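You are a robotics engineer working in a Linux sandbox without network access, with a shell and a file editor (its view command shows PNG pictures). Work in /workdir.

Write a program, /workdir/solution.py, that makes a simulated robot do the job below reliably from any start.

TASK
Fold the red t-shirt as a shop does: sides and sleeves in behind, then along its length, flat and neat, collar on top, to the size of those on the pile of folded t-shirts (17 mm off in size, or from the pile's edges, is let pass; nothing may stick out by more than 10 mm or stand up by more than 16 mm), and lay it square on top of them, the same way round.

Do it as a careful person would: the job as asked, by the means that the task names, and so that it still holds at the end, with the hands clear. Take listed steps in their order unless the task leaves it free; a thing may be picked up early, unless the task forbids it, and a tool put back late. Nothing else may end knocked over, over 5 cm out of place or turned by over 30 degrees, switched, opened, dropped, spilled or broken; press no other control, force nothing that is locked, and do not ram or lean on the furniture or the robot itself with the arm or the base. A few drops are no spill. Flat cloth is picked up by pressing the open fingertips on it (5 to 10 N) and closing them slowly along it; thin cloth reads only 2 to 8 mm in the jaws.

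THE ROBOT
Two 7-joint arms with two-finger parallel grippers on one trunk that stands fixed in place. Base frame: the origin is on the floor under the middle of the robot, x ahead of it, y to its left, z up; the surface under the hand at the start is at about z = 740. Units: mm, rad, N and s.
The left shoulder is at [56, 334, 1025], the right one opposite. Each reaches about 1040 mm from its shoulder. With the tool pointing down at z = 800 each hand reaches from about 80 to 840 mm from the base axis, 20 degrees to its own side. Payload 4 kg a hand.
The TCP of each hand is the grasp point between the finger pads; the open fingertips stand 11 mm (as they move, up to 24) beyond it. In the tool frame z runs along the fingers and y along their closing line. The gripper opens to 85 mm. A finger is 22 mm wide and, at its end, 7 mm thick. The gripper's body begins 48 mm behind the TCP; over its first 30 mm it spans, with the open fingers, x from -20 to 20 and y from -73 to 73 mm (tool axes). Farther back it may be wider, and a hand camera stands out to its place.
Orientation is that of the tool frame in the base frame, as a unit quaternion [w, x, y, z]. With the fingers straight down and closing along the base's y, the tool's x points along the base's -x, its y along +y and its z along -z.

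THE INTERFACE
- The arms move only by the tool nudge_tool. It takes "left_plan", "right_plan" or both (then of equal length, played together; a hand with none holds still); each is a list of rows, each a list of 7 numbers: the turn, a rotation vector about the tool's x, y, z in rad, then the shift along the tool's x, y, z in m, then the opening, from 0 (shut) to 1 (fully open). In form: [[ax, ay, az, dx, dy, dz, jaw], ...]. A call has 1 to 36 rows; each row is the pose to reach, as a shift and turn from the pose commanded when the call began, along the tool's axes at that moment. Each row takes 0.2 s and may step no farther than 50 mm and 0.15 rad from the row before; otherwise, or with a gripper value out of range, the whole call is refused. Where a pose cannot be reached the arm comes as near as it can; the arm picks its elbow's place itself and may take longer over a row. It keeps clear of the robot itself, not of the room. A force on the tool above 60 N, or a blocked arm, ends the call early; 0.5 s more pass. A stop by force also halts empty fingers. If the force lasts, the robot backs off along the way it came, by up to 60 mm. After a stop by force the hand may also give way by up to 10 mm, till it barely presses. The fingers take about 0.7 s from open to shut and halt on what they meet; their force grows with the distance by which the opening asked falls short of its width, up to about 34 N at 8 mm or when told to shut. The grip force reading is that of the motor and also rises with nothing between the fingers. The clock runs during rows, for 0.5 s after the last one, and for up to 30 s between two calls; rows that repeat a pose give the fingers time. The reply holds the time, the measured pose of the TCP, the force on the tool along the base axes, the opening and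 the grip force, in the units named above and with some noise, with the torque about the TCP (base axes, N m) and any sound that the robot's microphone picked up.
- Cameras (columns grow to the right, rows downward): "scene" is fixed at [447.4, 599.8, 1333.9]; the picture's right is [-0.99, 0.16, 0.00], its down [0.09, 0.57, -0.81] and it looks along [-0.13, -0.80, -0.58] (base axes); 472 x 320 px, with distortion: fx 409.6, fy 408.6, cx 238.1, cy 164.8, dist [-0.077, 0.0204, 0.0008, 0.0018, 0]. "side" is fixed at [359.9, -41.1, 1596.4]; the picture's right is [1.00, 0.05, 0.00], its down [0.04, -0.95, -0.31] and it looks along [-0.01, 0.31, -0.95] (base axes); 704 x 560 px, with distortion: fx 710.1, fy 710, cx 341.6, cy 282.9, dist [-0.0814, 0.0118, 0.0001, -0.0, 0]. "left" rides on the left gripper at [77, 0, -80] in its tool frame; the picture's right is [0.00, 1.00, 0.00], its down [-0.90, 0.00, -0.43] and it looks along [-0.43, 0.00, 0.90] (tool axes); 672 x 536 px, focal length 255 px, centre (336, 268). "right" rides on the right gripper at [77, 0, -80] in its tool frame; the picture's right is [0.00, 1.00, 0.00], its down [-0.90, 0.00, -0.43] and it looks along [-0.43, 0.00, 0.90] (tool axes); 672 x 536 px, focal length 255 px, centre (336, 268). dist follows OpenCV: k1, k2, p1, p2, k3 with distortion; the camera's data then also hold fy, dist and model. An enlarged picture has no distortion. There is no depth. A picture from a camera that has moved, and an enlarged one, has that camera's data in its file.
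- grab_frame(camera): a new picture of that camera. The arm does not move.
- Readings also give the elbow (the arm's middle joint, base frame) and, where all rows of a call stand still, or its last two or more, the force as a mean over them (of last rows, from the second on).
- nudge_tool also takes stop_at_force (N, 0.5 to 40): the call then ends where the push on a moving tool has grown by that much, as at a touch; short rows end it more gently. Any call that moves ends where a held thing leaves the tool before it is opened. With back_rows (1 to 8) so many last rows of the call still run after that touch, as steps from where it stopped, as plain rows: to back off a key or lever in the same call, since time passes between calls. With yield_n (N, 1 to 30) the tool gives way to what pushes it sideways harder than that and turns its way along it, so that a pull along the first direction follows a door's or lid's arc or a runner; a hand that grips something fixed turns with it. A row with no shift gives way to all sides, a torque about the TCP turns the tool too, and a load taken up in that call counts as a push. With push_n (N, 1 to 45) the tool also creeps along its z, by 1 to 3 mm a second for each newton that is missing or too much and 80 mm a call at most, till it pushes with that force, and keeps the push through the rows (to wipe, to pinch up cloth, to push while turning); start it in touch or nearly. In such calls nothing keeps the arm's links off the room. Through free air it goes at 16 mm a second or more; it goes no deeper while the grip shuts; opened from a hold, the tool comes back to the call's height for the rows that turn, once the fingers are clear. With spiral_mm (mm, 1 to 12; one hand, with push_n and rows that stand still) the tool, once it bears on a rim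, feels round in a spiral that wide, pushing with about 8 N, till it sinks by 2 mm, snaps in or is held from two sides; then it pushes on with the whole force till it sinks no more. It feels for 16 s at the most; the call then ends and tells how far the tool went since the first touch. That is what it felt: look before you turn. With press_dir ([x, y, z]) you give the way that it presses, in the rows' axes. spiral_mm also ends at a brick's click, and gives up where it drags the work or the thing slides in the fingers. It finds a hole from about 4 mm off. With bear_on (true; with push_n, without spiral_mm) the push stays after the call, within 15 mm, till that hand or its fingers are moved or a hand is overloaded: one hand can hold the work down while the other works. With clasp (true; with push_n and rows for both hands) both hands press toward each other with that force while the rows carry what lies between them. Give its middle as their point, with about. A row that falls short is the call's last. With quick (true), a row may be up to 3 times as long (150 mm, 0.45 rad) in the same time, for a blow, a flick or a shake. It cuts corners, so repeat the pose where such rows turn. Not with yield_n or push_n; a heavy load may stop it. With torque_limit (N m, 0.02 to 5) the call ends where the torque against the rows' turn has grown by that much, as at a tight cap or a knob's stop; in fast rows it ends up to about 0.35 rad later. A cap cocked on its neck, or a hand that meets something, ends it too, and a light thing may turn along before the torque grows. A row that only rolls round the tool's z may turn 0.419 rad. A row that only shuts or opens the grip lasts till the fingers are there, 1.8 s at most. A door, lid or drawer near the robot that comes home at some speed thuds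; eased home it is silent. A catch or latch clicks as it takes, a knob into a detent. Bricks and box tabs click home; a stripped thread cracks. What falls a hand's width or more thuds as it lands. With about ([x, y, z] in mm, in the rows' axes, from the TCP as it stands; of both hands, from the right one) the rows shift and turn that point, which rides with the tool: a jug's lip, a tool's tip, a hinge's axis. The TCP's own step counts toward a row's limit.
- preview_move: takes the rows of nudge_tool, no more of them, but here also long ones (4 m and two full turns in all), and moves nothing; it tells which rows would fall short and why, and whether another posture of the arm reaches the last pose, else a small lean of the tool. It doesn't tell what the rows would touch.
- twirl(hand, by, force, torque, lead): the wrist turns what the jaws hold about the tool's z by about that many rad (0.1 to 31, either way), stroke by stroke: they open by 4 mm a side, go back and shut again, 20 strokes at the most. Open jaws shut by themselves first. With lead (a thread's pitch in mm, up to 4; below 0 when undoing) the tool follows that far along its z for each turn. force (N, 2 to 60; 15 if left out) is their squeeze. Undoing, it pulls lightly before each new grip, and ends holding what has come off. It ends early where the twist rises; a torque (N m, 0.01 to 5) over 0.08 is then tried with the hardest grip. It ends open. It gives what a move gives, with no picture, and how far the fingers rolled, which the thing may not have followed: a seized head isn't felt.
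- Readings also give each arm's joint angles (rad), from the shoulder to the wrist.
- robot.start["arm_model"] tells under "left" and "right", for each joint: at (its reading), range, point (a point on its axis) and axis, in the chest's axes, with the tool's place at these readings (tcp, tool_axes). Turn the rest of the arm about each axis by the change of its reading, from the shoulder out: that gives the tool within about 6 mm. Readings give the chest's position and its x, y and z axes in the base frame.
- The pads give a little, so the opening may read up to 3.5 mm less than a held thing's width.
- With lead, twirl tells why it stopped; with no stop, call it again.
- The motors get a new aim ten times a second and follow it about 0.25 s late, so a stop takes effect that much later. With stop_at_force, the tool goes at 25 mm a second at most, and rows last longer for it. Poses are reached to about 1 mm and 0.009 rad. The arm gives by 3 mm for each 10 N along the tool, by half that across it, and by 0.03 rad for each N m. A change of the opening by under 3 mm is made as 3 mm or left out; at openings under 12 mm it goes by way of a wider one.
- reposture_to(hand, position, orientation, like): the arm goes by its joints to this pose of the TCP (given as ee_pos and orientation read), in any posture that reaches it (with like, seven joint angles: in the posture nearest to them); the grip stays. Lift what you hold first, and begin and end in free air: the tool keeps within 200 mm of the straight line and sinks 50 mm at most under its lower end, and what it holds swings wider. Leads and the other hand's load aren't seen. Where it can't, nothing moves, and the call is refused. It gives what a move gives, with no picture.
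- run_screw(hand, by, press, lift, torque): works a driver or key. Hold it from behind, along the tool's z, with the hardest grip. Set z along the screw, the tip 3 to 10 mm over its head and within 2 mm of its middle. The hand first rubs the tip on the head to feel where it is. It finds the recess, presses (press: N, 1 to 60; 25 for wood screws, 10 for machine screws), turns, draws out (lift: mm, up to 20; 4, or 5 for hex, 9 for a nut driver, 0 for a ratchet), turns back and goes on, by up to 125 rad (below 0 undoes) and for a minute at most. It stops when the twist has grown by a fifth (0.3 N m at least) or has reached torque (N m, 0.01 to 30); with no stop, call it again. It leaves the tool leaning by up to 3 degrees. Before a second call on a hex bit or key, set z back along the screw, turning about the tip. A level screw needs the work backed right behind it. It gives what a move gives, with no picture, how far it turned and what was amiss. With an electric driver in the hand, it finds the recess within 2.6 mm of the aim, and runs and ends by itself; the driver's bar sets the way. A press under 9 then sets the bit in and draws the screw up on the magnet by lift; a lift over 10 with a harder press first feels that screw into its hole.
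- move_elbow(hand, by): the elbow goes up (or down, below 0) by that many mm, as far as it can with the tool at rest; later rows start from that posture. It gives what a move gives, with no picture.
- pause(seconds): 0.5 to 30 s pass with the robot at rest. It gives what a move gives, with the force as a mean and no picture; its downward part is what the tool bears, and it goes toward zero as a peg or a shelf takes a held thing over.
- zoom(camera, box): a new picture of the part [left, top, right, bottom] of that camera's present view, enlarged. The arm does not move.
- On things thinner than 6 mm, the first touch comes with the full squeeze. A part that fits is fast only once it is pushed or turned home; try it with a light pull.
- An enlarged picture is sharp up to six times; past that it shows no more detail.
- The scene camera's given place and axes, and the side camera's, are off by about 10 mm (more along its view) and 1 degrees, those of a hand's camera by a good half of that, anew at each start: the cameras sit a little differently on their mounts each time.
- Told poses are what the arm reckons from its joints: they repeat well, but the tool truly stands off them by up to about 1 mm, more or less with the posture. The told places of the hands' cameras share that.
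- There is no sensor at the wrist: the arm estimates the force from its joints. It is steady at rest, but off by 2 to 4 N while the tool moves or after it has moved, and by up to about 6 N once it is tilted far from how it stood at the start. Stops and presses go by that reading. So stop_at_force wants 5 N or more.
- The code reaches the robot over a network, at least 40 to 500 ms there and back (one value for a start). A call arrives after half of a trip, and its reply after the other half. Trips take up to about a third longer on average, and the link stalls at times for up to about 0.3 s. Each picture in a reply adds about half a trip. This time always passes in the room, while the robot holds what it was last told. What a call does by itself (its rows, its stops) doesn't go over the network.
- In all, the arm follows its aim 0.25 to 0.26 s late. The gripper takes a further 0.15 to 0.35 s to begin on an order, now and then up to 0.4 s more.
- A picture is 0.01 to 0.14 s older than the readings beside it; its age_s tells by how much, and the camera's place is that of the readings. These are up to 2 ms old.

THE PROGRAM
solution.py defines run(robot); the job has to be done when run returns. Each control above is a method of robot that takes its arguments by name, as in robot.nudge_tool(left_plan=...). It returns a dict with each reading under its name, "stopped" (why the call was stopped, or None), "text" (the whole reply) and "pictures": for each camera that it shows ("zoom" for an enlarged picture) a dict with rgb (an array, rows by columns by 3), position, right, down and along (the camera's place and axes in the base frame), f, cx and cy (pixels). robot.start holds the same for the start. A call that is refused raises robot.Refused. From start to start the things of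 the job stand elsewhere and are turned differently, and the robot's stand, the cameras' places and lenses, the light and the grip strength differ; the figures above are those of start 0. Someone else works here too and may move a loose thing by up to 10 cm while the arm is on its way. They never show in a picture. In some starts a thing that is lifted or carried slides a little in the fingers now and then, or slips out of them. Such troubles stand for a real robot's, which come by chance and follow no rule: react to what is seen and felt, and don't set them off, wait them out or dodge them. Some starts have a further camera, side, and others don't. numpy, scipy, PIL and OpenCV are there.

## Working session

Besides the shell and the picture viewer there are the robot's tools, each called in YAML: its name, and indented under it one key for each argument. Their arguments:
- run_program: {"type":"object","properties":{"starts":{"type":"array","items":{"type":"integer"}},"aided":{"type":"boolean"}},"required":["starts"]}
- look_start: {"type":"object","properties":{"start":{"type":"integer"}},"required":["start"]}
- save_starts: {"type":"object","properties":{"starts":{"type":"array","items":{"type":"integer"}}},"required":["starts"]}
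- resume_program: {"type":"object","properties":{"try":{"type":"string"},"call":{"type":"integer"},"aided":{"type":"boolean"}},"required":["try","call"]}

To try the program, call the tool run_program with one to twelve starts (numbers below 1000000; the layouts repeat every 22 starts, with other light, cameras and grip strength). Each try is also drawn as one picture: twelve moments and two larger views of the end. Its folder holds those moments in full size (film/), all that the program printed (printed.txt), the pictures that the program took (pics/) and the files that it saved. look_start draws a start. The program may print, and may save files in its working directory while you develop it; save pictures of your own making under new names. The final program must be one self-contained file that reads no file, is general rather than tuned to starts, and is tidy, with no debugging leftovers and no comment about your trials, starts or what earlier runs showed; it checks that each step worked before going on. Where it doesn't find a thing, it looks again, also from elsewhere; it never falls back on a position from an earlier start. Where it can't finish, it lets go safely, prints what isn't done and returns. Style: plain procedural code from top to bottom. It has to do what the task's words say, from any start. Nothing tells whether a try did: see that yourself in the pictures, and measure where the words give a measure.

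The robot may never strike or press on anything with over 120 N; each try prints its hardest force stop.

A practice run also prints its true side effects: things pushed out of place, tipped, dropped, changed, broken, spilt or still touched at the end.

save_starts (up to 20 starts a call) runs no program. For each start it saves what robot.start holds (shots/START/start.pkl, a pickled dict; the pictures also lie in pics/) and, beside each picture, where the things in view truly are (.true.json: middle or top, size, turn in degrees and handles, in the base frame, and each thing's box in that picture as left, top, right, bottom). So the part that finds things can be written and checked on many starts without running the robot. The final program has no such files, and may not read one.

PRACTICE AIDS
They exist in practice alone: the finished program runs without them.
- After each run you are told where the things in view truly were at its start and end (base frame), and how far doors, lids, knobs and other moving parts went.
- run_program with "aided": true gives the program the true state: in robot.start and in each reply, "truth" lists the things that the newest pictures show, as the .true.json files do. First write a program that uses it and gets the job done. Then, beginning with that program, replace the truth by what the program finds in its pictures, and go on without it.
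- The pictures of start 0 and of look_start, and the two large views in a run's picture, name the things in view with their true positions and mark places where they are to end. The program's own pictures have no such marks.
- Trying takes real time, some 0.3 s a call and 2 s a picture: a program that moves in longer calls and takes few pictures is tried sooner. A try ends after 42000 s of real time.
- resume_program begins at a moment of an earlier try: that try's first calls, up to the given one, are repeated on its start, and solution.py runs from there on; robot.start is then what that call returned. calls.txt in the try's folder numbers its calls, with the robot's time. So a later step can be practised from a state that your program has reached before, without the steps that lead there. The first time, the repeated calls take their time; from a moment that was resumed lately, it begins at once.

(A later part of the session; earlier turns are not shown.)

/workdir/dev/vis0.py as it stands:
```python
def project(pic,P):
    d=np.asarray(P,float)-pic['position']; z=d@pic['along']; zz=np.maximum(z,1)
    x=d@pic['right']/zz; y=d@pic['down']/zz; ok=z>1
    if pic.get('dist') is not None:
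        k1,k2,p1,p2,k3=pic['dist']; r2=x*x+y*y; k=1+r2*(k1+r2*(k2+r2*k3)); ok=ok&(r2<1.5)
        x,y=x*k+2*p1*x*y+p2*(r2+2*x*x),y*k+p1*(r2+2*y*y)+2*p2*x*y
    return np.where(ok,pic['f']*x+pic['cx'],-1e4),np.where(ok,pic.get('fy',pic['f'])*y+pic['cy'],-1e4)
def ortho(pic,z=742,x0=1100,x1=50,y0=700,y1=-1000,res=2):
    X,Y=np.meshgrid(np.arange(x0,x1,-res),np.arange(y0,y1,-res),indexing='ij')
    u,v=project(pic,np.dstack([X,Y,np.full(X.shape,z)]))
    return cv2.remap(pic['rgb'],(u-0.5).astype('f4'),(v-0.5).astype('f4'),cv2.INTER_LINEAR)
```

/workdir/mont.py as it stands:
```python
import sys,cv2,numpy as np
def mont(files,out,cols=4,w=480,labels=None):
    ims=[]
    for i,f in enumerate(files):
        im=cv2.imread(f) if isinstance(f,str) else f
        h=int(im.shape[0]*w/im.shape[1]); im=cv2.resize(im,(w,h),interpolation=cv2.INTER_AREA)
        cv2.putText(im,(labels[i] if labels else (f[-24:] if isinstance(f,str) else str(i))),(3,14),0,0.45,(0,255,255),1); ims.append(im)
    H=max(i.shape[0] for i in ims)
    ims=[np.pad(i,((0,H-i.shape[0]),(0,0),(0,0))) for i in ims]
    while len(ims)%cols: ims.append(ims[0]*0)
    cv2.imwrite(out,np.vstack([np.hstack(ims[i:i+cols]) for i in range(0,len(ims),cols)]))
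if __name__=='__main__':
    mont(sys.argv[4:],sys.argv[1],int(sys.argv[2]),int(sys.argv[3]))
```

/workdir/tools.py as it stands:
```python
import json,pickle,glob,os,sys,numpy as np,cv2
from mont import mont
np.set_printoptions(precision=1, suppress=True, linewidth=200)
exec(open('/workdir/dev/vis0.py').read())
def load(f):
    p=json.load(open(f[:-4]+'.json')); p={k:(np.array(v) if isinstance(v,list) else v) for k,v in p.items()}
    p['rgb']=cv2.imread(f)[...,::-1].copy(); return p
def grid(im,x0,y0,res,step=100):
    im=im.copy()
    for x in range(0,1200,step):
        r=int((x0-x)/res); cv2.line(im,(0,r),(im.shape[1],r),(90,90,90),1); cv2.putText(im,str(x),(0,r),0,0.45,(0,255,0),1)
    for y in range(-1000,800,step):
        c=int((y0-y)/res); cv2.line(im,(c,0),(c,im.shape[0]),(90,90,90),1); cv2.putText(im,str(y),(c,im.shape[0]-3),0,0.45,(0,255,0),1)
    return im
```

run_program:
  starts: [0,22,44,66,88,110,132,154,176,198,220,242]
  aided: true

```text
start 0: the program ran to its end; ended at 68 s after 22 calls; force stops 0; side effects: none; picture: runs/008_start0/film.png
truly, at the start (base frame, mm): red t-shirt middle [438.0, 69.0, 762.0], its own corners (two of the hem, then the upper outer ends) [[389.0, 51.0, 745.0], [405.0, 64.0, 742.0], [487.0, 21.0, 741.0], [338.0, 126.0, 741.0]], the middle of its top edge [475.0, 122.0, 742.0], 23% lying open; folded teal t-shirt middle [531.0, -301.0, 771.0], turned -65.0 degrees; folded yellow t-shirt middle [538.0, -295.0, 750.0], turned -68.0 degrees
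truly, at the end (base frame, mm): red t-shirt middle [579.0, 163.0, 751.0], its own corners (two of the hem, then the upper outer ends) [[583.0, 273.0, 758.0], [562.0, 61.0, 746.0], [643.0, 5.0, 741.0], [673.0, 341.0, 749.0]], the middle of its top edge [733.0, 162.0, 742.0], 54% lying open

start 22: the program ran to its end; ended at 78 s after 22 calls; force stops 0; side effects: none; picture: runs/008_start22/film.png
truly, at the start (base frame, mm): red t-shirt middle [438.0, 69.0, 762.0], its own corners (two of the hem, then the upper outer ends) [[389.0, 51.0, 745.0], [405.0, 64.0, 742.0], [487.0, 21.0, 741.0], [338.0, 126.0, 741.0]], the middle of its top edge [475.0, 122.0, 742.0], 23% lying open; folded teal t-shirt middle [531.0, -301.0, 771.0], turned -65.0 degrees; folded yellow t-shirt middle [538.0, -295.0, 750.0], turned -68.0 degrees
truly, at the end (base frame, mm): red t-shirt middle [595.0, 169.0, 752.0], its own corners (two of the hem, then the upper outer ends) [[599.0, 212.0, 750.0], [540.0, 38.0, 771.0], [652.0, 19.0, 741.0], [674.0, 349.0, 772.0]], the middle of its top edge [749.0, 186.0, 742.0], 53% lying open

start 44: the program ran to its end; ended at 73 s after 22 calls; force stops 0; side effects: none; picture: runs/008_start44/film.png
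truly, at the start (base frame, mm): red t-shirt middle [438.0, 69.0, 762.0], its own corners (two of the hem, then the upper outer ends) [[389.0, 51.0, 745.0], [405.0, 64.0, 742.0], [487.0, 21.0, 741.0], [338.0, 127.0, 741.0]], the middle of its top edge [475.0, 123.0, 742.0], 23% lying open; folded teal t-shirt middle [531.0, -301.0, 771.0], turned -65.0 degrees; folded yellow t-shirt middle [538.0, -295.0, 750.0], turned -68.0 degrees
truly, at the end (base frame, mm): red t-shirt middle [556.0, 189.0, 751.0], its own corners (two of the hem, then the upper outer ends) [[565.0, 395.0, 742.0], [533.0, 140.0, 762.0], [628.0, -30.0, 758.0], [622.0, 334.0, 764.0]], the middle of its top edge [696.0, 169.0, 742.0], 53% lying open

start 66: the program ran to its end; ended at 65 s after 22 calls; force stops 0; side effects: none; picture: runs/008_start66/film.png
truly, at the start (base frame, mm): red t-shirt middle [438.0, 69.0, 762.0], its own corners (two of the hem, then the upper outer ends) [[389.0, 51.0, 745.0], [405.0, 64.0, 742.0], [487.0, 21.0, 741.0], [338.0, 127.0, 741.0]], the middle of its top edge [475.0, 123.0, 742.0], 23% lying open; folded teal t-shirt middle [531.0, -301.0, 771.0], turned -65.0 degrees; folded yellow t-shirt middle [538.0, -295.0, 750.0], turned -68.0 degrees
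truly, at the end (base frame, mm): red t-shirt middle [514.0, 161.0, 744.0], its own corners (two of the hem, then the upper outer ends) [[734.0, 318.0, 749.0], [739.0, 7.0, 752.0], [433.0, 16.0, 741.0], [417.0, 327.0, 741.0]], the middle of its top edge [314.0, 157.0, 742.0], 93% lying open

start 88: the program ran to its end; ended at 46 s after 22 calls; force stops 0; side effects: none; picture: runs/008_start88/film.png
truly, at the start (base frame, mm): red t-shirt middle [438.0, 69.0, 762.0], its own corners (two of the hem, then the upper outer ends) [[389.0, 51.0, 745.0], [405.0, 64.0, 742.0], [487.0, 21.0, 741.0], [338.0, 126.0, 741.0]], the middle of its top edge [475.0, 122.0, 742.0], 23% lying open; folded teal t-shirt middle [531.0, -301.0, 771.0], turned -65.0 degrees; folded yellow t-shirt middle [538.0, -295.0, 750.0], turned -68.0 degrees
truly, at the end (base frame, mm): red t-shirt middle [537.0, 353.0, 754.0], its own corners (two of the hem, then the upper outer ends) [[601.0, 401.0, 768.0], [646.0, 432.0, 742.0], [639.0, 344.0, 741.0], [336.0, 386.0, 743.0]], the middle of its top edge [553.0, 268.0, 752.0], 33% lying open

start 110: the program ran to its end; ended at 69 s after 22 calls; force stops 0; side effects: none; picture: runs/008_start110/film.png
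truly, at the start (base frame, mm): red t-shirt middle [438.0, 69.0, 762.0], its own corners (two of the hem, then the upper outer ends) [[389.0, 51.0, 745.0], [405.0, 64.0, 742.0], [487.0, 21.0, 741.0], [338.0, 127.0, 741.0]], the middle of its top edge [475.0, 123.0, 742.0], 23% lying open; folded teal t-shirt middle [531.0, -301.0, 771.0], turned -65.0 degrees; folded yellow t-shirt middle [538.0, -295.0, 750.0], turned -68.0 degrees
truly, at the end (base frame, mm): red t-shirt middle [617.0, 241.0, 753.0], its own corners (two of the hem, then the upper outer ends) [[718.0, 252.0, 769.0], [714.0, 37.0, 757.0], [554.0, 206.0, 785.0], [477.0, 384.0, 741.0]], the middle of its top edge [543.0, 220.0, 767.0], 43% lying open

start 132: the program ran to its end; ended at 69 s after 22 calls; force stops 0; side effects: none; picture: runs/008_start132/film.png
truly, at the start (base frame, mm): red t-shirt middle [438.0, 69.0, 762.0], its own corners (two of the hem, then the upper outer ends) [[389.0, 51.0, 745.0], [405.0, 64.0, 742.0], [487.0, 21.0, 741.0], [338.0, 126.0, 741.0]], the middle of its top edge [475.0, 122.0, 742.0], 23% lying open; folded teal t-shirt middle [531.0, -301.0, 771.0], turned -65.0 degrees; folded yellow t-shirt middle [538.0, -295.0, 750.0], turned -68.0 degrees
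truly, at the end (base frame, mm): red t-shirt middle [582.0, 167.0, 752.0], its own corners (two of the hem, then the upper outer ends) [[598.0, 216.0, 749.0], [492.0, 40.0, 747.0], [680.0, 40.0, 744.0], [673.0, 293.0, 742.0]], the middle of its top edge [729.0, 163.0, 742.0], 55% lying open

start 154: the program ran to its end; ended at 43 s after 22 calls; force stops 0; side effects: none; picture: runs/008_start154/film.png
truly, at the start (base frame, mm): red t-shirt middle [438.0, 69.0, 762.0], its own corners (two of the hem, then the upper outer ends) [[389.0, 51.0, 745.0], [405.0, 64.0, 742.0], [487.0, 21.0, 741.0], [338.0, 127.0, 741.0]], the middle of its top edge [475.0, 123.0, 742.0], 23% lying open; folded teal t-shirt middle [531.0, -301.0, 771.0], turned -65.0 degrees; folded yellow t-shirt middle [538.0, -295.0, 750.0], turned -68.0 degrees
truly, at the end (base frame, mm): red t-shirt middle [461.0, 71.0, 776.0], its own corners (two of the hem, then the upper outer ends) [[521.0, 100.0, 751.0], [532.0, 92.0, 741.0], [421.0, 44.0, 741.0], [441.0, -5.0, 774.0]], the middle of its top edge [550.0, 71.0, 744.0], 16% lying open

start 176: the program ran to its end; ended at 59 s after 22 calls; force stops 0; side effects: none; picture: runs/008_start176/film.png
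truly, at the start (base frame, mm): red t-shirt middle [438.0, 69.0, 762.0], its own corners (two of the hem, then the upper outer ends) [[389.0, 51.0, 745.0], [405.0, 64.0, 742.0], [487.0, 21.0, 741.0], [338.0, 126.0, 741.0]], the middle of its top edge [475.0, 122.0, 742.0], 23% lying open; folded teal t-shirt middle [531.0, -301.0, 771.0], turned -65.0 degrees; folded yellow t-shirt middle [538.0, -295.0, 750.0], turned -68.0 degrees
truly, at the end (base frame, mm): red t-shirt middle [565.0, 188.0, 755.0], its own corners (two of the hem, then the upper outer ends) [[612.0, 222.0, 753.0], [501.0, 115.0, 765.0], [667.0, 62.0, 752.0], [677.0, 317.0, 751.0]], the middle of its top edge [659.0, 168.0, 742.0], 42% lying open

start 198: the program ran to its end; ended at 64 s after 22 calls; force stops 0; side effects: none; picture: runs/008_start198/film.png
truly, at the start (base frame, mm): red t-shirt middle [438.0, 69.0, 762.0], its own corners (two of the hem, then the upper outer ends) [[389.0, 51.0, 745.0], [405.0, 64.0, 742.0], [487.0, 21.0, 741.0], [338.0, 126.0, 741.0]], the middle of its top edge [475.0, 122.0, 742.0], 23% lying open; folded teal t-shirt middle [531.0, -301.0, 771.0], turned -65.0 degrees; folded yellow t-shirt middle [538.0, -295.0, 750.0], turned -68.0 degrees
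truly, at the end (base frame, mm): red t-shirt middle [509.0, 159.0, 745.0], its own corners (two of the hem, then the upper outer ends) [[733.0, 315.0, 742.0], [736.0, 0.0, 748.0], [432.0, -3.0, 741.0], [416.0, 318.0, 741.0]], the middle of its top edge [309.0, 154.0, 742.0], 94% lying open

start 220: the program ran to its end; ended at 66 s after 22 calls; force stops 0; side effects: none; picture: runs/008_start220/film.png
truly, at the start (base frame, mm): red t-shirt middle [438.0, 69.0, 762.0], its own corners (two of the hem, then the upper outer ends) [[389.0, 51.0, 745.0], [405.0, 64.0, 742.0], [487.0, 21.0, 741.0], [338.0, 126.0, 741.0]], the middle of its top edge [475.0, 122.0, 742.0], 23% lying open; folded teal t-shirt middle [531.0, -301.0, 771.0], turned -65.0 degrees; folded yellow t-shirt middle [538.0, -295.0, 750.0], turned -68.0 degrees
truly, at the end (base frame, mm): red t-shirt middle [510.0, 157.0, 744.0], its own corners (two of the hem, then the upper outer ends) [[736.0, 310.0, 742.0], [737.0, 2.0, 752.0], [414.0, 9.0, 741.0], [405.0, 304.0, 741.0]], the middle of its top edge [310.0, 158.0, 742.0], 92% lying open

start 242: the program ran to its end; ended at 62 s after 22 calls; force stops 0; side effects: none; picture: runs/008_start242/film.png
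truly, at the start (base frame, mm): red t-shirt middle [438.0, 69.0, 762.0], its own corners (two of the hem, then the upper outer ends) [[389.0, 51.0, 745.0], [405.0, 64.0, 742.0], [487.0, 21.0, 741.0], [338.0, 127.0, 741.0]], the middle of its top edge [475.0, 123.0, 742.0], 23% lying open; folded teal t-shirt middle [531.0, -301.0, 771.0], turned -65.0 degrees; folded yellow t-shirt middle [538.0, -295.0, 750.0], turned -68.0 degrees
truly, at the end (base frame, mm): red t-shirt middle [526.0, 197.0, 746.0], its own corners (two of the hem, then the upper outer ends) [[734.0, 266.0, 744.0], [738.0, 44.0, 752.0], [407.0, 22.0, 741.0], [509.0, 295.0, 741.0]], the middle of its top edge [328.0, 219.0, 742.0], 79% lying open
```

```bash
cd /workdir; cat > om.py <<'E'
from tools import *
import re
# om.py RUN x0 x1 y0 y1 width cols : ortho montage of all pictures of a run
run=sys.argv[1]; x0,x1,y0,y1,w,cols=map(int,sys.argv[2:8])
ims=[];lab=[]
for d in sorted(glob.glob(f'runs/{run}'),key=lambda s:int(re.findall(r'\d+',s)[-1])):
    for f in sorted(glob.glob(d+'/pics/*.png')):
        if '/000_' in f: continue
        ims.append(ortho(load(f),743,x0,x1,y0,y1,1)[...,::-1].copy()); lab.append(d.split('start')[-1]+' '+f.split('/')[-1][:3])
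mont(ims,'tmp/m.jpg',cols,w,lab)
E
python3 om.py '008_*' 860 180 520 -120 240 8; for s in 0 22 44 66 88 110 132 154 176 198 220 242; do grep -h -E "variant|truth hems" runs/008_start$s/printed.txt | tr '\n' ' ' | sed 's/truth.*real/real/'; echo; done; grep . runs/008_start66/printed.txt | cut -c1-250;  grep -h -E "pinch|SHORT" runs/008_start{88,154}/printed.txt | cut -c1-250; cat runs/008_start66/calls.txt | tr '\n' ';'
```

```text
variant 0 Sun Jan  3 05:14:52 2027   real 1200 
variant 1 Sun Jan  3 05:14:53 2027   real 1400 
variant 2 Sun Jan  3 05:14:54 2027   real 1327 
variant 3 Sun Jan  3 05:14:54 2027   real 1180 
variant 4 Sun Jan  3 05:15:11 2027   real 465 
variant 5 Sun Jan  3 05:15:07 2027   real 1381 
variant 6 Sun Jan  3 05:15:11 2027   real 1249 
variant 7 Sun Jan  3 05:15:11 2027   real 499 
variant 8 Sun Jan  3 05:14:54 2027   real 915 
variant 9 Sun Jan  3 05:15:11 2027   real 1223 
variant 10 Sun Jan  3 05:14:53 2027   real 1290 
variant 11 Sun Jan  3 05:15:12 2027   real 1362 
variant 3 Sun Jan  3 05:14:54 2027
pinch t=8.3 | l [341.4 100.3 767.9] F[2.8 0.3 6.8] w6.5 g6.0 | r [ 443.3 -120.8 1099.1] F[0.1 0.6 0.9] w85.2 g0.1 
  truth one [[550, 134, 766], [568, 23, 742], [437, -5, 741], [465, 376, 748]] neck [555. 160. 766.] open 0.39 top 785.0 {} real 273
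pinch t=19.5 | l [479.8 380.  786.9] F[ 1.3 -0.6  0.2] w3.7 g42.8 | r [565.5  37.4 766.6] F[-0.6  0.8  4.7] w2.8 g42.8 
diag t=26.4 | l [680.  346.4 785. ] F[ 1.   0.2 -1. ] w3.7 g43.4 | r [679.  -27.7 781.9] F[-0.9  2.  -0.5] w2.8 g42.9 
  truth diag [[666, 97, 742], [676, -37, 742], [494, 8, 743], [666, 346, 744]] neck [680. 122. 747.] open 0.39 top 788.0 {} real 596
pinch t=35.8 | l [680.1 346.1 785.3] F[ 1.7  0.5 -1.3] w3.7 g42.7 | r [505.3  20.6 767.9] F[-0.9  1.4  7.9] w3.7 g41.9 
cuffs t=42.7 | l [330.1 354.6 779.9] F[ 1.4 -1.8 -0.8] w3.7 g42.4 | r [329.7 -36.6 777.4] F[-1.3  1.7 -0.9] w3.7 g41.7 
  truth cuffs [[584, 321, 742], [599, 18, 752], [321, -44, 742], [314, 333, 741]] neck [451. 144. 746.] open 0.63 top 773.0 {} real 920
pinch t=51.4 | l [572.  308.1 766.4] F[ 0.2 -1.7  2.6] w2.8 g42.7 | r [585.6  29.2 766.5] F[-1.1  2.5  4.5] w2.5 g43.2 
hems t=59.6 | l [719.5 301.3 778.3] F[-0.5 -0.5 -0.1] w2.8 g42.7 | r [718.7  20.3 777.8] F[-1.1  2.7  0.8] w2.5 g42.7 
  truth hems [[734, 318, 749], [739, 7, 752], [433, 16, 741], [417, 327, 741]] neck [314. 157. 742.] open 0.93 top 767.0 {} real 1180
                                                                                                                                                                                                                                                          
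pinch t=4.8 | l [341.2  98.8 767.2] F[-1.4 -1.4  7.7] w5.7 g13.6 | r [ 534.6  -95.2 1007.7] F[ 0.2 -0.2 -0.3] w85.2 g0.2 
SHORT left 468 ['left hand out of reach, approached as far as the arm can: row 9 (row 9: joint 1 at its end (1 is at the shoulder); short by 32.0 mm and 0.017 rad)', "left joints allow a turn about the tool's z of: [1.222, -4.887]", "right joints all
SHORT right 400 ['left hand out of reach, approached as far as the arm can: row 9 (row 9: joint 1 at its end (1 is at the shoulder); short by 32.0 mm and 0.017 rad)', "left joints allow a turn about the tool's z of: [1.222, -4.887]", "right joints al
SHORT right 99 ['right hand out of reach, approached as far as the arm can: row 4 (row 4: the arm would meet the other arm; short by 98.0 mm and 0.0 rad)', "right joints allow a turn about the tool's z of: [0.524, -1.571]"]
SHORT right 166 ['right hand out of reach, approached as far as the arm can: row 1 (row 1: the arm would meet the other arm; short by 38.0 mm and 0.0 rad)', "right joints allow a turn about the tool's z of: [0.524, -1.571]"]
pinch t=12.7 | l [ 431.5   19.6 1084.4] F[ 0.2 -0.4 -2.5] w4.8 g22.2 | r [416.1 -74.9 912.3] F[ 0.5 -0.9  0.9] w34.5 g0.0 
SHORT left 412 ['right hand out of reach, approached as far as the arm can: row 1 (row 1: the arm would meet the other arm; short by 41.0 mm and 0.017 rad)', "left joints allow a turn about the tool's z of: [1.396, -0.873]", "right joints allow a tur
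SHORT right 360 ['right hand out of reach, approached as far as the arm can: row 1 (row 1: the arm would meet the other arm; short by 41.0 mm and 0.017 rad)', "left joints allow a turn about the tool's z of: [1.396, -0.873]", "right joints allow a tu
SHORT right 137 ['right hand out of reach, approached as far as the arm can: row 1 (row 1: the arm would meet the other arm; short by 26.0 mm and 0.0 rad)', "right joints allow a turn about the tool's z of: [0.698, -1.571]"]
SHORT right 217 ['right hand out of reach, approached as far as the arm can: row 1 (row 1: the arm would meet the other arm; short by 106.0 mm and 0.017 rad)', "right joints allow a turn about the tool's z of: [0.175, -1.571]"]
SHORT right 295 ['right hand out of reach, approached as far as the arm can: row 1 (row 1: the arm would meet the other arm; short by 39.0 mm and 0.0 rad)', "right joints allow a turn about the tool's z of: [0.0, -1.571]"]
pinch t=20.0 | l [ 443.2   51.3 1088.5] F[ 3.5 17.4  5.8] w4.8 g21.3 | r [ 410.8  -29.  1045. ] F[ -4.4 -18.5  -4.7] w34.5 g0.0 
SHORT left 13 ["left joints allow a turn about the tool's z of: [1.396, -6.109]", "right joints allow a turn about the tool's z of: [6.283, -1.92]"]
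SHORT left 206 ['right hand out of reach, approached as far as the arm can: row 2 (row 2: joint 4 at its end (1 is at the shoulder); short by 22.0 mm and 0.017 rad)', "left joints allow a turn about the tool's z of: [0.698, -6.283]", "right joints al
SHORT right 311 ['right hand out of reach, approached as far as the arm can: row 2 (row 2: joint 4 at its end (1 is at the shoulder); short by 22.0 mm and 0.017 rad)', "left joints allow a turn about the tool's z of: [0.698, -6.283]", "right joints a
SHORT left 245 ['right hand out of reach, approached as far as the arm can: row 1 (row 1: joint 4 at its end (1 is at the shoulder); short by 11.0 mm and 0.0 rad)', "left joints allow a turn about the tool's z of: [0.698, -6.283]", "right joints allo
SHORT right 347 ['right hand out of reach, approached as far as the arm can: row 1 (row 1: joint 4 at its end (1 is at the shoulder); short by 11.0 mm and 0.0 rad)', "left joints allow a turn about the tool's z of: [0.698, -6.283]", "right joints all
pinch t=33.6 | l [509.  452.6 975.4] F[-2.1 -1.1 -0.8] w33.9 g0.0 | r [ 487.8  216.4 1049. ] F[ 1.1  1.3 -0.4] w34.5 g0.2 
pinch t=5.5 | l [341.8 100.1 767.8] F[-0.7 -3.2  8.6] w4.3 g37.6 | r [ 525.8 -136.3  997. ] F[-0.4  0.2  0.7] w85.3 g0.0 
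SHORT left 506 ['left hand out of reach, approached as far as the arm can: row 7 (row 7: joint 6, 7 at its end (1 is at the shoulder); short by 57.0 mm and 0.052 rad)', "left joints allow a turn about the tool's z of: [6.283, 0.0]", "right joints all
SHORT right 400 ['left hand out of reach, approached as far as the arm can: row 7 (row 7: joint 6, 7 at its end (1 is at the shoulder); short by 57.0 mm and 0.052 rad)', "left joints allow a turn about the tool's z of: [6.283, 0.0]", "right joints al
pinch t=12.4 | l [ 441.4   -0.8 1120.2] F[ 0.5 -1.7 -1.7] w4.3 g37.7 | r [520.7 -25.  765.5] F[-1.3 -1.6  2.1] w0.0 g30.0 
SHORT left 399 ['left hand out of reach, approached as far as the arm can: row 1 (row 1: the arm would meet the other arm; short by 11.0 mm and 0.0 rad)', 'right hand out of reach, approached as far as the arm can: row 1 (row 1: the arm would meet th
SHORT right 227 ['left hand out of reach, approached as far as the arm can: row 1 (row 1: the arm would meet the other arm; short by 11.0 mm and 0.0 rad)', 'right hand out of reach, approached as far as the arm can: row 1 (row 1: the arm would meet t
SHORT right 79 ['right hand out of reach, approached as far as the arm can: row 2 (row 2: the arm would meet the other arm; short by 39.0 mm and 0.0 rad)', "right joints allow a turn about the tool's z of: [0.524, -0.524]"]
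SHORT right 354 ['right hand out of reach, approached as far as the arm can: row 1 (row 1: the arm would meet the other arm; short by 118.0 mm and 0.0 rad)', "right joints allow a turn about the tool's z of: [0.524, -0.524]"]
SHORT right 89 ['right hand out of reach, approached as far as the arm can: row 1 (row 1: the arm would meet the other arm; short by 89.0 mm and 0.017 rad)', "right joints allow a turn about the tool's z of: [0.524, -0.524]"]
SHORT right 101 ['right hand out of reach, approached as far as the arm can: row 1 (row 1: the arm would meet the other arm; short by 31.0 mm and 0.0 rad)', "right joints allow a turn about the tool's z of: [0.524, -0.524]"]
pinch t=20.0 | l [ 447.2   31.4 1117.4] F[ 0.4 -3.2  0.3] w4.3 g37.5 | r [513.5  -2.8 820.5] F[-0.8  0.1  0.7] w34.4 g0.1 
SHORT left 444 ['right hand out of reach, approached as far as the arm can: row 1 (row 1: the arm would meet the other arm; short by 56.0 mm and 0.0 rad)', "left joints allow a turn about the tool's z of: [6.283, -0.175]", "right joints allow a turn 
SHORT right 192 ['right hand out of reach, approached as far as the arm can: row 1 (row 1: the arm would meet the other arm; short by 56.0 mm and 0.0 rad)', "left joints allow a turn about the tool's z of: [6.283, -0.175]", "right joints allow a turn
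SHORT left 142 ['left hand out of reach, approached as far as the arm can: row 5 (row 5: the arm would meet the other arm; short by 85.0 mm and 0.0 rad)', 'right hand out of reach, approached as far as the arm can: row 5 (row 5: the arm would meet th
SHORT right 106 ['left hand out of reach, approached as far as the arm can: row 5 (row 5: the arm would meet the other arm; short by 85.0 mm and 0.0 rad)', 'right hand out of reach, approached as far as the arm can: row 5 (row 5: the arm would meet t
SHORT left 146 ['left hand out of reach, approached as far as the arm can: row 2 (row 2: the arm would meet the other arm; short by 18.0 mm and 0.0 rad)', "left joints allow a turn about the tool's z of: [6.283, -0.175]", "right joints allow a turn a
SHORT right 135 ['left hand out of reach, approached as far as the arm can: row 2 (row 2: the arm would meet the other arm; short by 18.0 mm and 0.0 rad)', "left joints allow a turn about the tool's z of: [6.283, -0.175]", "right joints allow a turn 
pinch t=31.4 | l [485.4 192.1 869.8] F[  5.5  26.2 -20.1] w32.3 g0.2 | r [500.3  77.1 898.5] F[ -8.3 -27.9  22. ] w32.3 g0.1 
SHORT left 311 ['left hand out of reach, approached as far as the arm can: row 13 (row 13: joint 4 at its end (1 is at the shoulder); short by 75.0 mm and 0.122 rad)', "left joints allow a turn about the tool's z of: [4.712, -2.269]", "right joints a
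SHORT right 219 ['left hand out of reach, approached as far as the arm can: row 13 (row 13: joint 4 at its end (1 is at the shoulder); short by 75.0 mm and 0.122 rad)', "left joints allow a turn about the tool's z of: [4.712, -2.269]", "right joints 
1 1.6 s nudge_tool;2 8.3 s nudge_tool;3 14.7 s nudge_tool;4 14.8 s grab_frame;5 16.2 s nudge_tool;6 19.5 s nudge_tool;7 26.4 s nudge_tool;8 28.9 s nudge_tool;9 30.7 s nudge_tool;10 30.8 s grab_frame;11 32.4 s nudge_tool;12 35.8 s nudge_tool;13 42.7 s nudge_tool;14 44.7 s nudge_tool;15 46.9 s nudge_tool;16 47.0 s grab_frame;17 48.7 s nudge_tool;18 51.4 s nudge_tool;19 59.6 s nudge_tool;20 62.2 s nudge_tool;21 65.0 s nudge_tool;22 65.1 s grab_frame;
```

View /workdir/tmp/m.jpg

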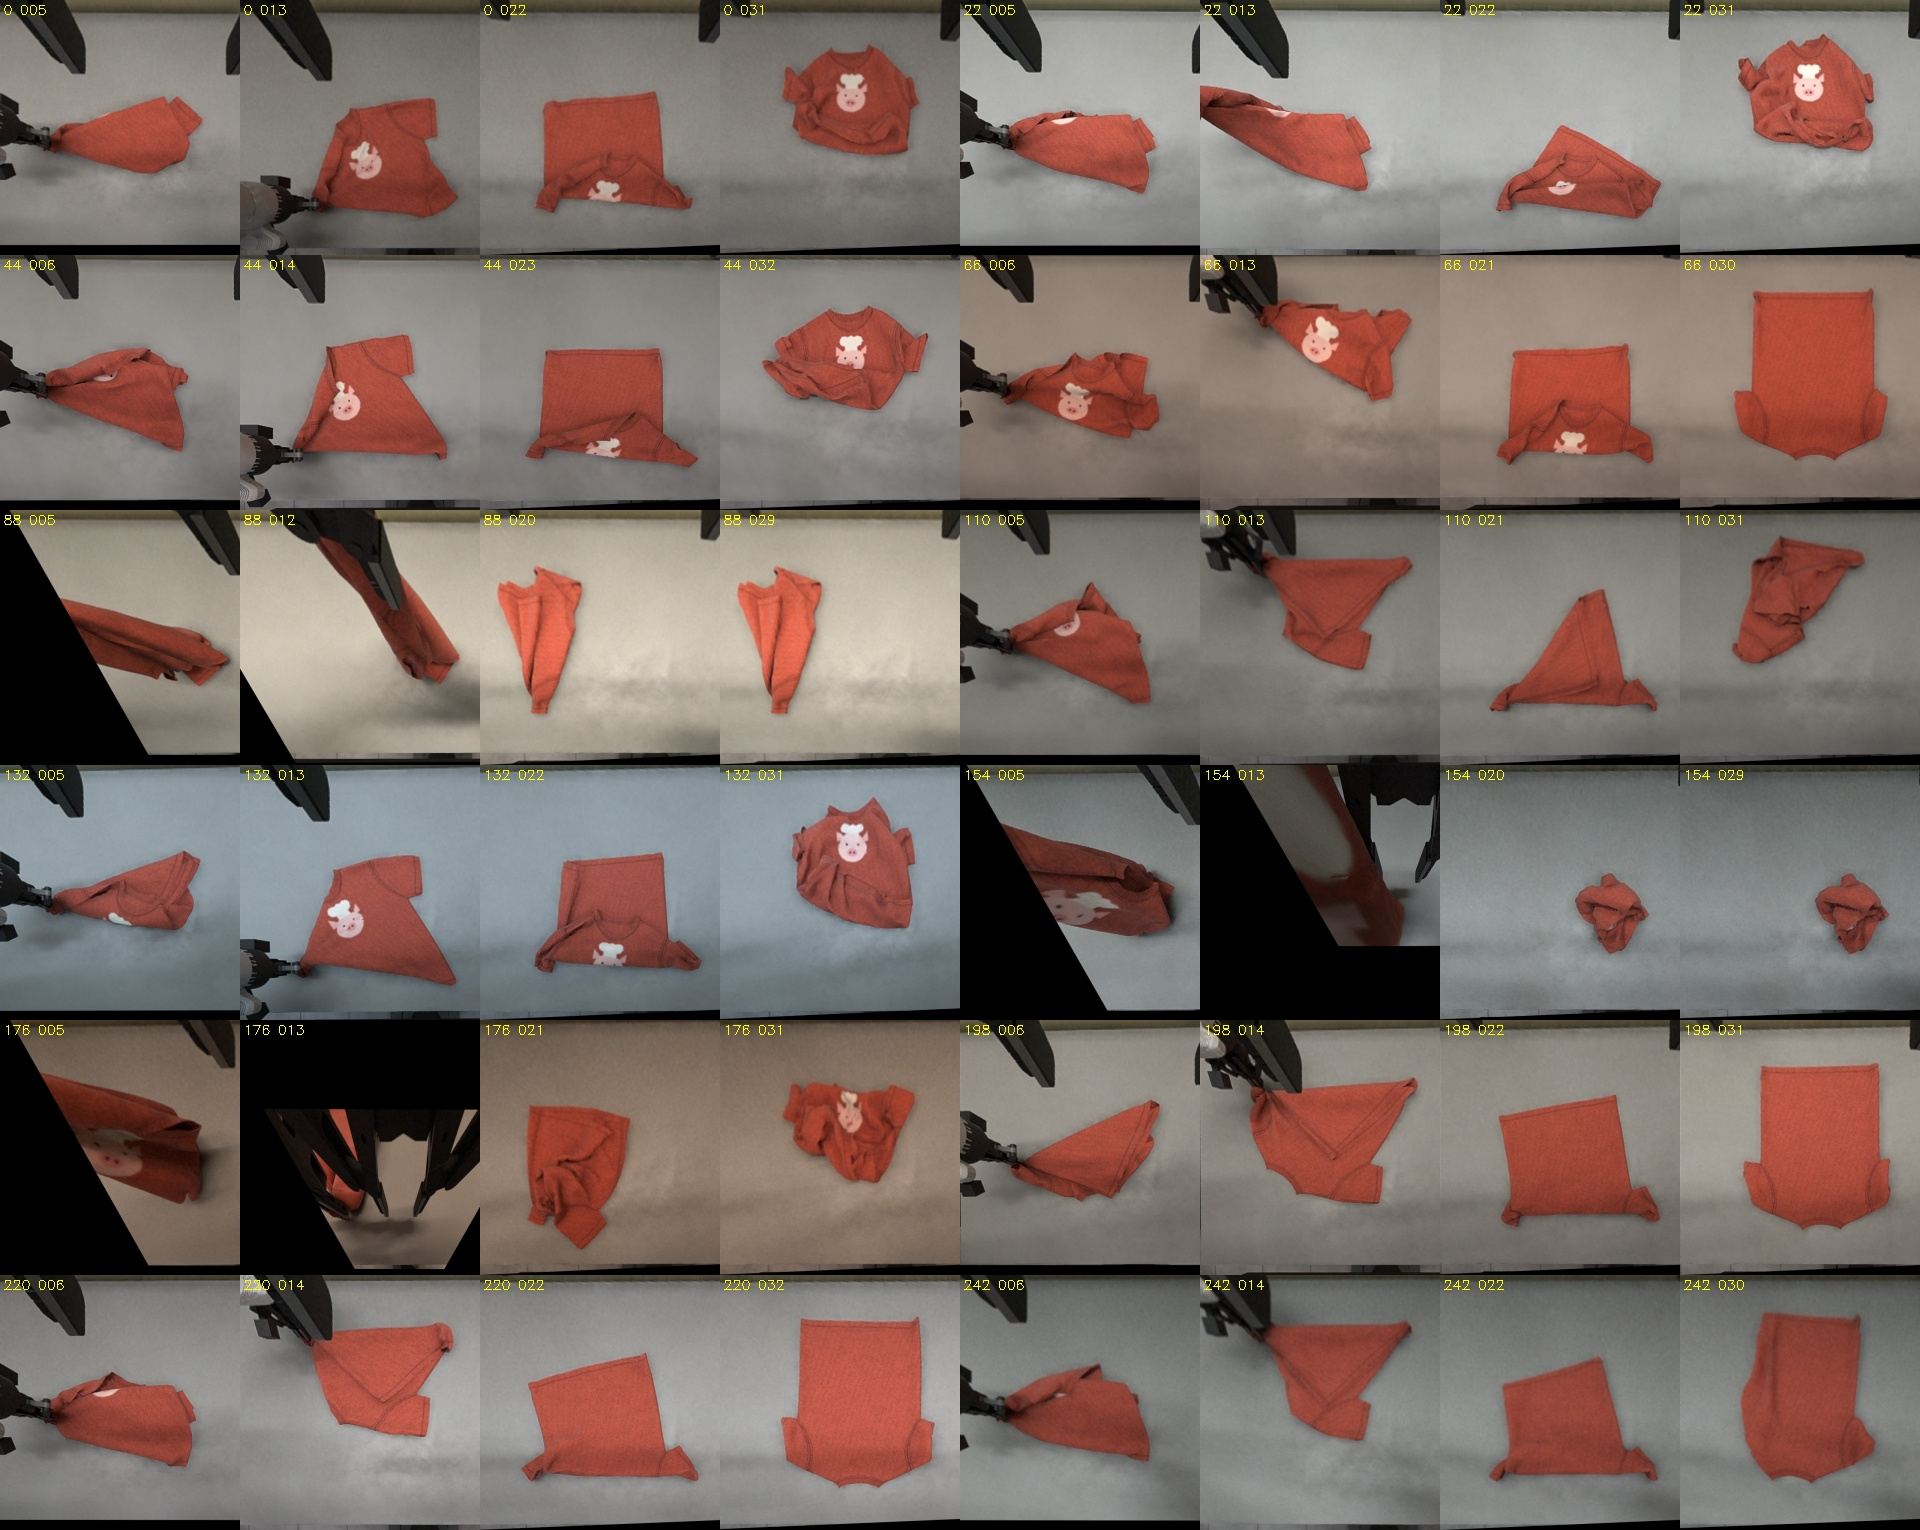

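```bash
cd /workdir; python3 -c "
from tools import *
np.set_printoptions(precision=2)
for s in list(range(22))+list(range(22,243,22)):
    d=pickle.load(open(f'shots/{s}/start.pkl','rb'))
    print(s,np.array(d['left_joint angles']),np.array(d['left_elbow']).astype(int),np.array(d['right_joint angles']),np.array(d['right_elbow']).astype(int))
ims=[grid(ortho(load(f),743,800,260,420,-120,0.8)[...,::-1],800,420,0.8) for f in ['runs/008_start198/pics/031_right.png','runs/008_start44/pics/014_right.png']]
mont(ims,'tmp/m.jpg',2,675)
"; grep -h SHORT runs/008_start{0,22,44,132,176}/printed.txt | cut -c1-180 | head -12
```

```text
0 [-0.71  0.61 -1.73  1.57  0.61  1.66  2.15] [ 230  495 1372] [ 0.16  0.62 -0.54  1.24  0.31  1.36  2.46] [ 299 -296 1369]
1 [ 0.11  0.39 -0.58  1.48  0.21  1.34  2.44] [ 214  318 1415] [-0.66  0.68 -1.15  1.47  0.63  1.39  2.62] [ 261 -497 1354]
2 [ 0.59  0.51  1.08  1.57 -0.46  1.35 -2.6 ] [ 238  220 1389] [ 0.19  0.37 -0.48  1.38  0.17  1.43  2.47] [ 207 -308 1418]
3 [ 0.65  0.55  1.25  1.58 -0.53  1.4  -2.49] [ 245  201 1380] [ 0.33  0.4  -0.35  1.34  0.13  1.42  2.46] [ 214 -283 1413]
4 [ 0.13  0.59 -0.56  1.23  0.31  1.4   2.48] [ 290  307 1376] [ 0.52  0.42  0.96  1.51 -0.35  1.39 -2.68] [ 218 -249 1407]
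5 [-0.18  0.45 -0.69  1.42  0.29  1.37  2.62] [ 236  368 1404] [-0.68  0.54 -1.35  1.44  0.52  1.57  2.51] [ 216 -469 1390]
6 [ 0.73  0.39 -0.12  1.45  0.05  1.3   2.28] [ 183  226 1414] [ 0.21  0.42  0.85  1.44 -0.32  1.42 -2.5 ] [ 235 -300 1406]
7 [-0.11  0.32 -0.41  1.42  0.13  1.43  2.84] [ 187  350 1425] [-0.31  0.54 -0.96  1.41  0.44  1.42  2.49] [ 258 -402 1389]
8 [-0.17  0.53 -0.75  1.47  0.37  1.28  2.52] [ 265  372 1390] [-0.41  0.57 -1.03  1.54  0.5   1.32  2.46] [ 261 -425 1382]
9 [ 0.74  0.36 -0.08  1.46  0.03  1.33  2.33] [ 171  236 1419] [ 0.46  0.39  0.95  1.65 -0.33  1.27 -2.59] [ 211 -263 1411]
10 [ 0.36  0.4  -0.34  1.24  0.13  1.52  2.46] [ 213  279 1413] [-0.5   0.54 -1.19  1.39  0.5   1.54  2.48] [ 240 -438 1388]
11 [ 0.13  0.59 -0.53  1.3   0.29  1.33  2.49] [ 290  307 1375] [ 0.52  0.47  0.9   1.53 -0.38  1.32 -2.72] [ 234 -239 1396]
12 [ 0.3   0.37 -0.38  1.3   0.13  1.5   2.48] [ 206  292 1418] [ 2.09 -0.7   1.33  1.66  0.68  1.65  2.39] [ 200 -557 1349]
13 [-0.2   0.54 -0.83  1.42  0.4   1.35  2.5 ] [ 265  379 1389] [-0.86  0.66 -1.57  1.62  0.66  1.54  2.4 ] [ 218 -529 1360]
14 [ 0.87  0.66  0.17  0.74 -0.11  1.75  2.39] [ 231  136 1357] [-0.27  0.44  0.51  1.4  -0.22  1.36 -2.35] [ 235 -384 1404]
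15 [-0.16  0.41 -0.59  1.43  0.22  1.37  2.7 ] [ 220  361 1413] [-0.62  0.59 -1.4   1.41  0.59  1.61  2.43] [ 241 -473 1377]
16 [ 0.2   0.4  -0.51  1.42  0.19  1.37  2.43] [ 219  305 1414] [-0.53  0.58 -1.19  1.53  0.54  1.4   2.44] [ 251 -452 1380]
17 [-0.06  0.29 -0.66  1.44  0.18  1.47  2.54] [ 175  343 1429] [ 0.02  0.57 -0.62  1.34  0.33  1.33  2.5 ] [ 283 -332 1380]
18 [-0.02  0.57 -0.72  1.27  0.37  1.44  2.47] [ 283  342 1381] [-0.49  0.53 -1.14  1.45  0.48  1.47  2.5 ] [ 239 -435 1391]
19 [-0.05  0.35 -0.38  1.46  0.13  1.36  2.81] [ 201  343 1421] [-0.65  0.59 -1.37  1.48  0.58  1.54  2.44] [ 234 -477 1377]
20 [ 0.05  0.55 -0.56  1.34  0.29  1.33  2.53] [ 274  325 1386] [-0.6   0.6  -1.37  1.42  0.59  1.58  2.42] [ 247 -471 1374]
21 [-0.24  0.53 -0.87  1.4   0.4   1.4   2.51] [ 259  385 1391] [-0.55  0.54 -1.12  1.59  0.49  1.33  2.51] [ 234 -448 1390]
22 [-0.13  0.32 -0.43  1.44  0.13  1.42  2.84] [ 187  353 1425] [ 0.25  0.4  -0.44  1.4   0.17  1.38  2.45] [ 215 -296 1413]
44 [-0.73  0.64 -1.15  1.48  0.58  1.4   2.7 ] [ 237  500 1366] [ 0.11  0.35 -0.57  1.32  0.18  1.52  2.48] [ 198 -321 1422]
66 [-0.31  0.21 -0.46  1.53  0.1   1.42  2.99] [ 140  362 1437] [ 0.12  0.35 -0.57  1.32  0.18  1.53  2.47] [ 200 -319 1421]
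88 [ 2.14 -0.76  1.32  1.68  0.74  1.66  2.31] [ 222  566 1333] [ 0.16  0.62 -0.55  1.21  0.32  1.4   2.45] [ 299 -297 1369]
110 [-0.72  0.5  -1.24  1.6   0.48  1.39  2.56] [ 201  465 1396] [-0.04  0.33 -0.69  1.44  0.21  1.44  2.49] [ 190 -341 1424]
132 [-0.94  0.66 -1.64  1.62  0.66  1.57  2.42] [ 201  542 1360] [ 0.33  0.4  -0.36  1.3   0.14  1.47  2.46] [ 215 -281 1413]
154 [ 0.63  0.52  1.13  1.46 -0.47  1.45 -2.63] [ 239  211 1385] [-0.01  0.6  -0.7   1.33  0.38  1.34  2.45] [ 293 -338 1374]
176 [ 0.33  0.38  0.64  1.55 -0.23  1.29 -2.8 ] [ 212  284 1415] [ 0.1   0.58 -0.56  1.27  0.3   1.37  2.49] [ 288 -312 1377]
198 [-0.63  0.72 -1.29  1.52  0.69  1.42  2.45] [ 273  498 1347] [ 0.2   0.63 -0.5   1.22  0.29  1.37  2.46] [ 300 -288 1367]
220 [-0.61  0.69 -1.25  1.43  0.65  1.48  2.51] [ 269  488 1353] [ 0.23  0.63 -0.46  1.21  0.27  1.36  2.47] [ 299 -279 1367]
242 [-0.68  0.49 -1.2   1.58  0.46  1.4   2.58] [ 203  458 1398] [-0.04  0.55 -0.71  1.3   0.35  1.41  2.5 ] [ 276 -345 1386]
SHORT left 296 ['left hand out of reach, approached as far as the arm can: row 25 (row 25: joint 4 at its end (1 is at the shoulder); short by 37.0 mm and 0.07 rad)', "left joints 
SHORT right 261 ['left hand out of reach, approached as far as the arm can: row 25 (row 25: joint 4 at its end (1 is at the shoulder); short by 37.0 mm and 0.07 rad)', "left joints
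SHORT left 242 ["left joints allow a turn about the tool's z of: [0.873, -6.283]", "right joints allow a turn about the tool's z of: [6.283, -1.396]", 'stopped in row 5 (right hand
SHORT right 205 ["left joints allow a turn about the tool's z of: [0.873, -6.283]", "right joints allow a turn about the tool's z of: [6.283, -1.396]", 'stopped in row 5 (right han
SHORT left 298 ['left hand out of reach, approached as far as the arm can: row 25 (row 25: joint 4 at its end (1 is at the shoulder); short by 38.0 mm and 0.07 rad)', "left joints 
SHORT right 258 ['left hand out of reach, approached as far as the arm can: row 25 (row 25: joint 4 at its end (1 is at the shoulder); short by 38.0 mm and 0.07 rad)', "left joints
SHORT left 296 ['left hand out of reach, approached as far as the arm can: row 25 (row 25: joint 4 at its end (1 is at the shoulder); short by 37.0 mm and 0.07 rad)', "left joints 
SHORT right 262 ['left hand out of reach, approached as far as the arm can: row 25 (row 25: joint 4 at its end (1 is at the shoulder); short by 37.0 mm and 0.07 rad)', "left joints
SHORT left 292 ['left hand out of reach, approached as far as the arm can: row 15 (row 15: joint 4 at its end (1 is at the shoulder); short by 64.0 mm and 0.105 rad)', "left joints
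SHORT right 226 ['left hand out of reach, approached as far as the arm can: row 15 (row 15: joint 4 at its end (1 is at the shoulder); short by 64.0 mm and 0.105 rad)', "left joint
SHORT left 505 ['left hand out of reach, approached as far as the arm can: row 7 (row 7: joint 6, 7 at its end (1 is at the shoulder); short by 55.0 mm and 0.052 rad)', "left joint
SHORT right 400 ['left hand out of reach, approached as far as the arm can: row 7 (row 7: joint 6, 7 at its end (1 is at the shoulder); short by 55.0 mm and 0.052 rad)', "left join
```

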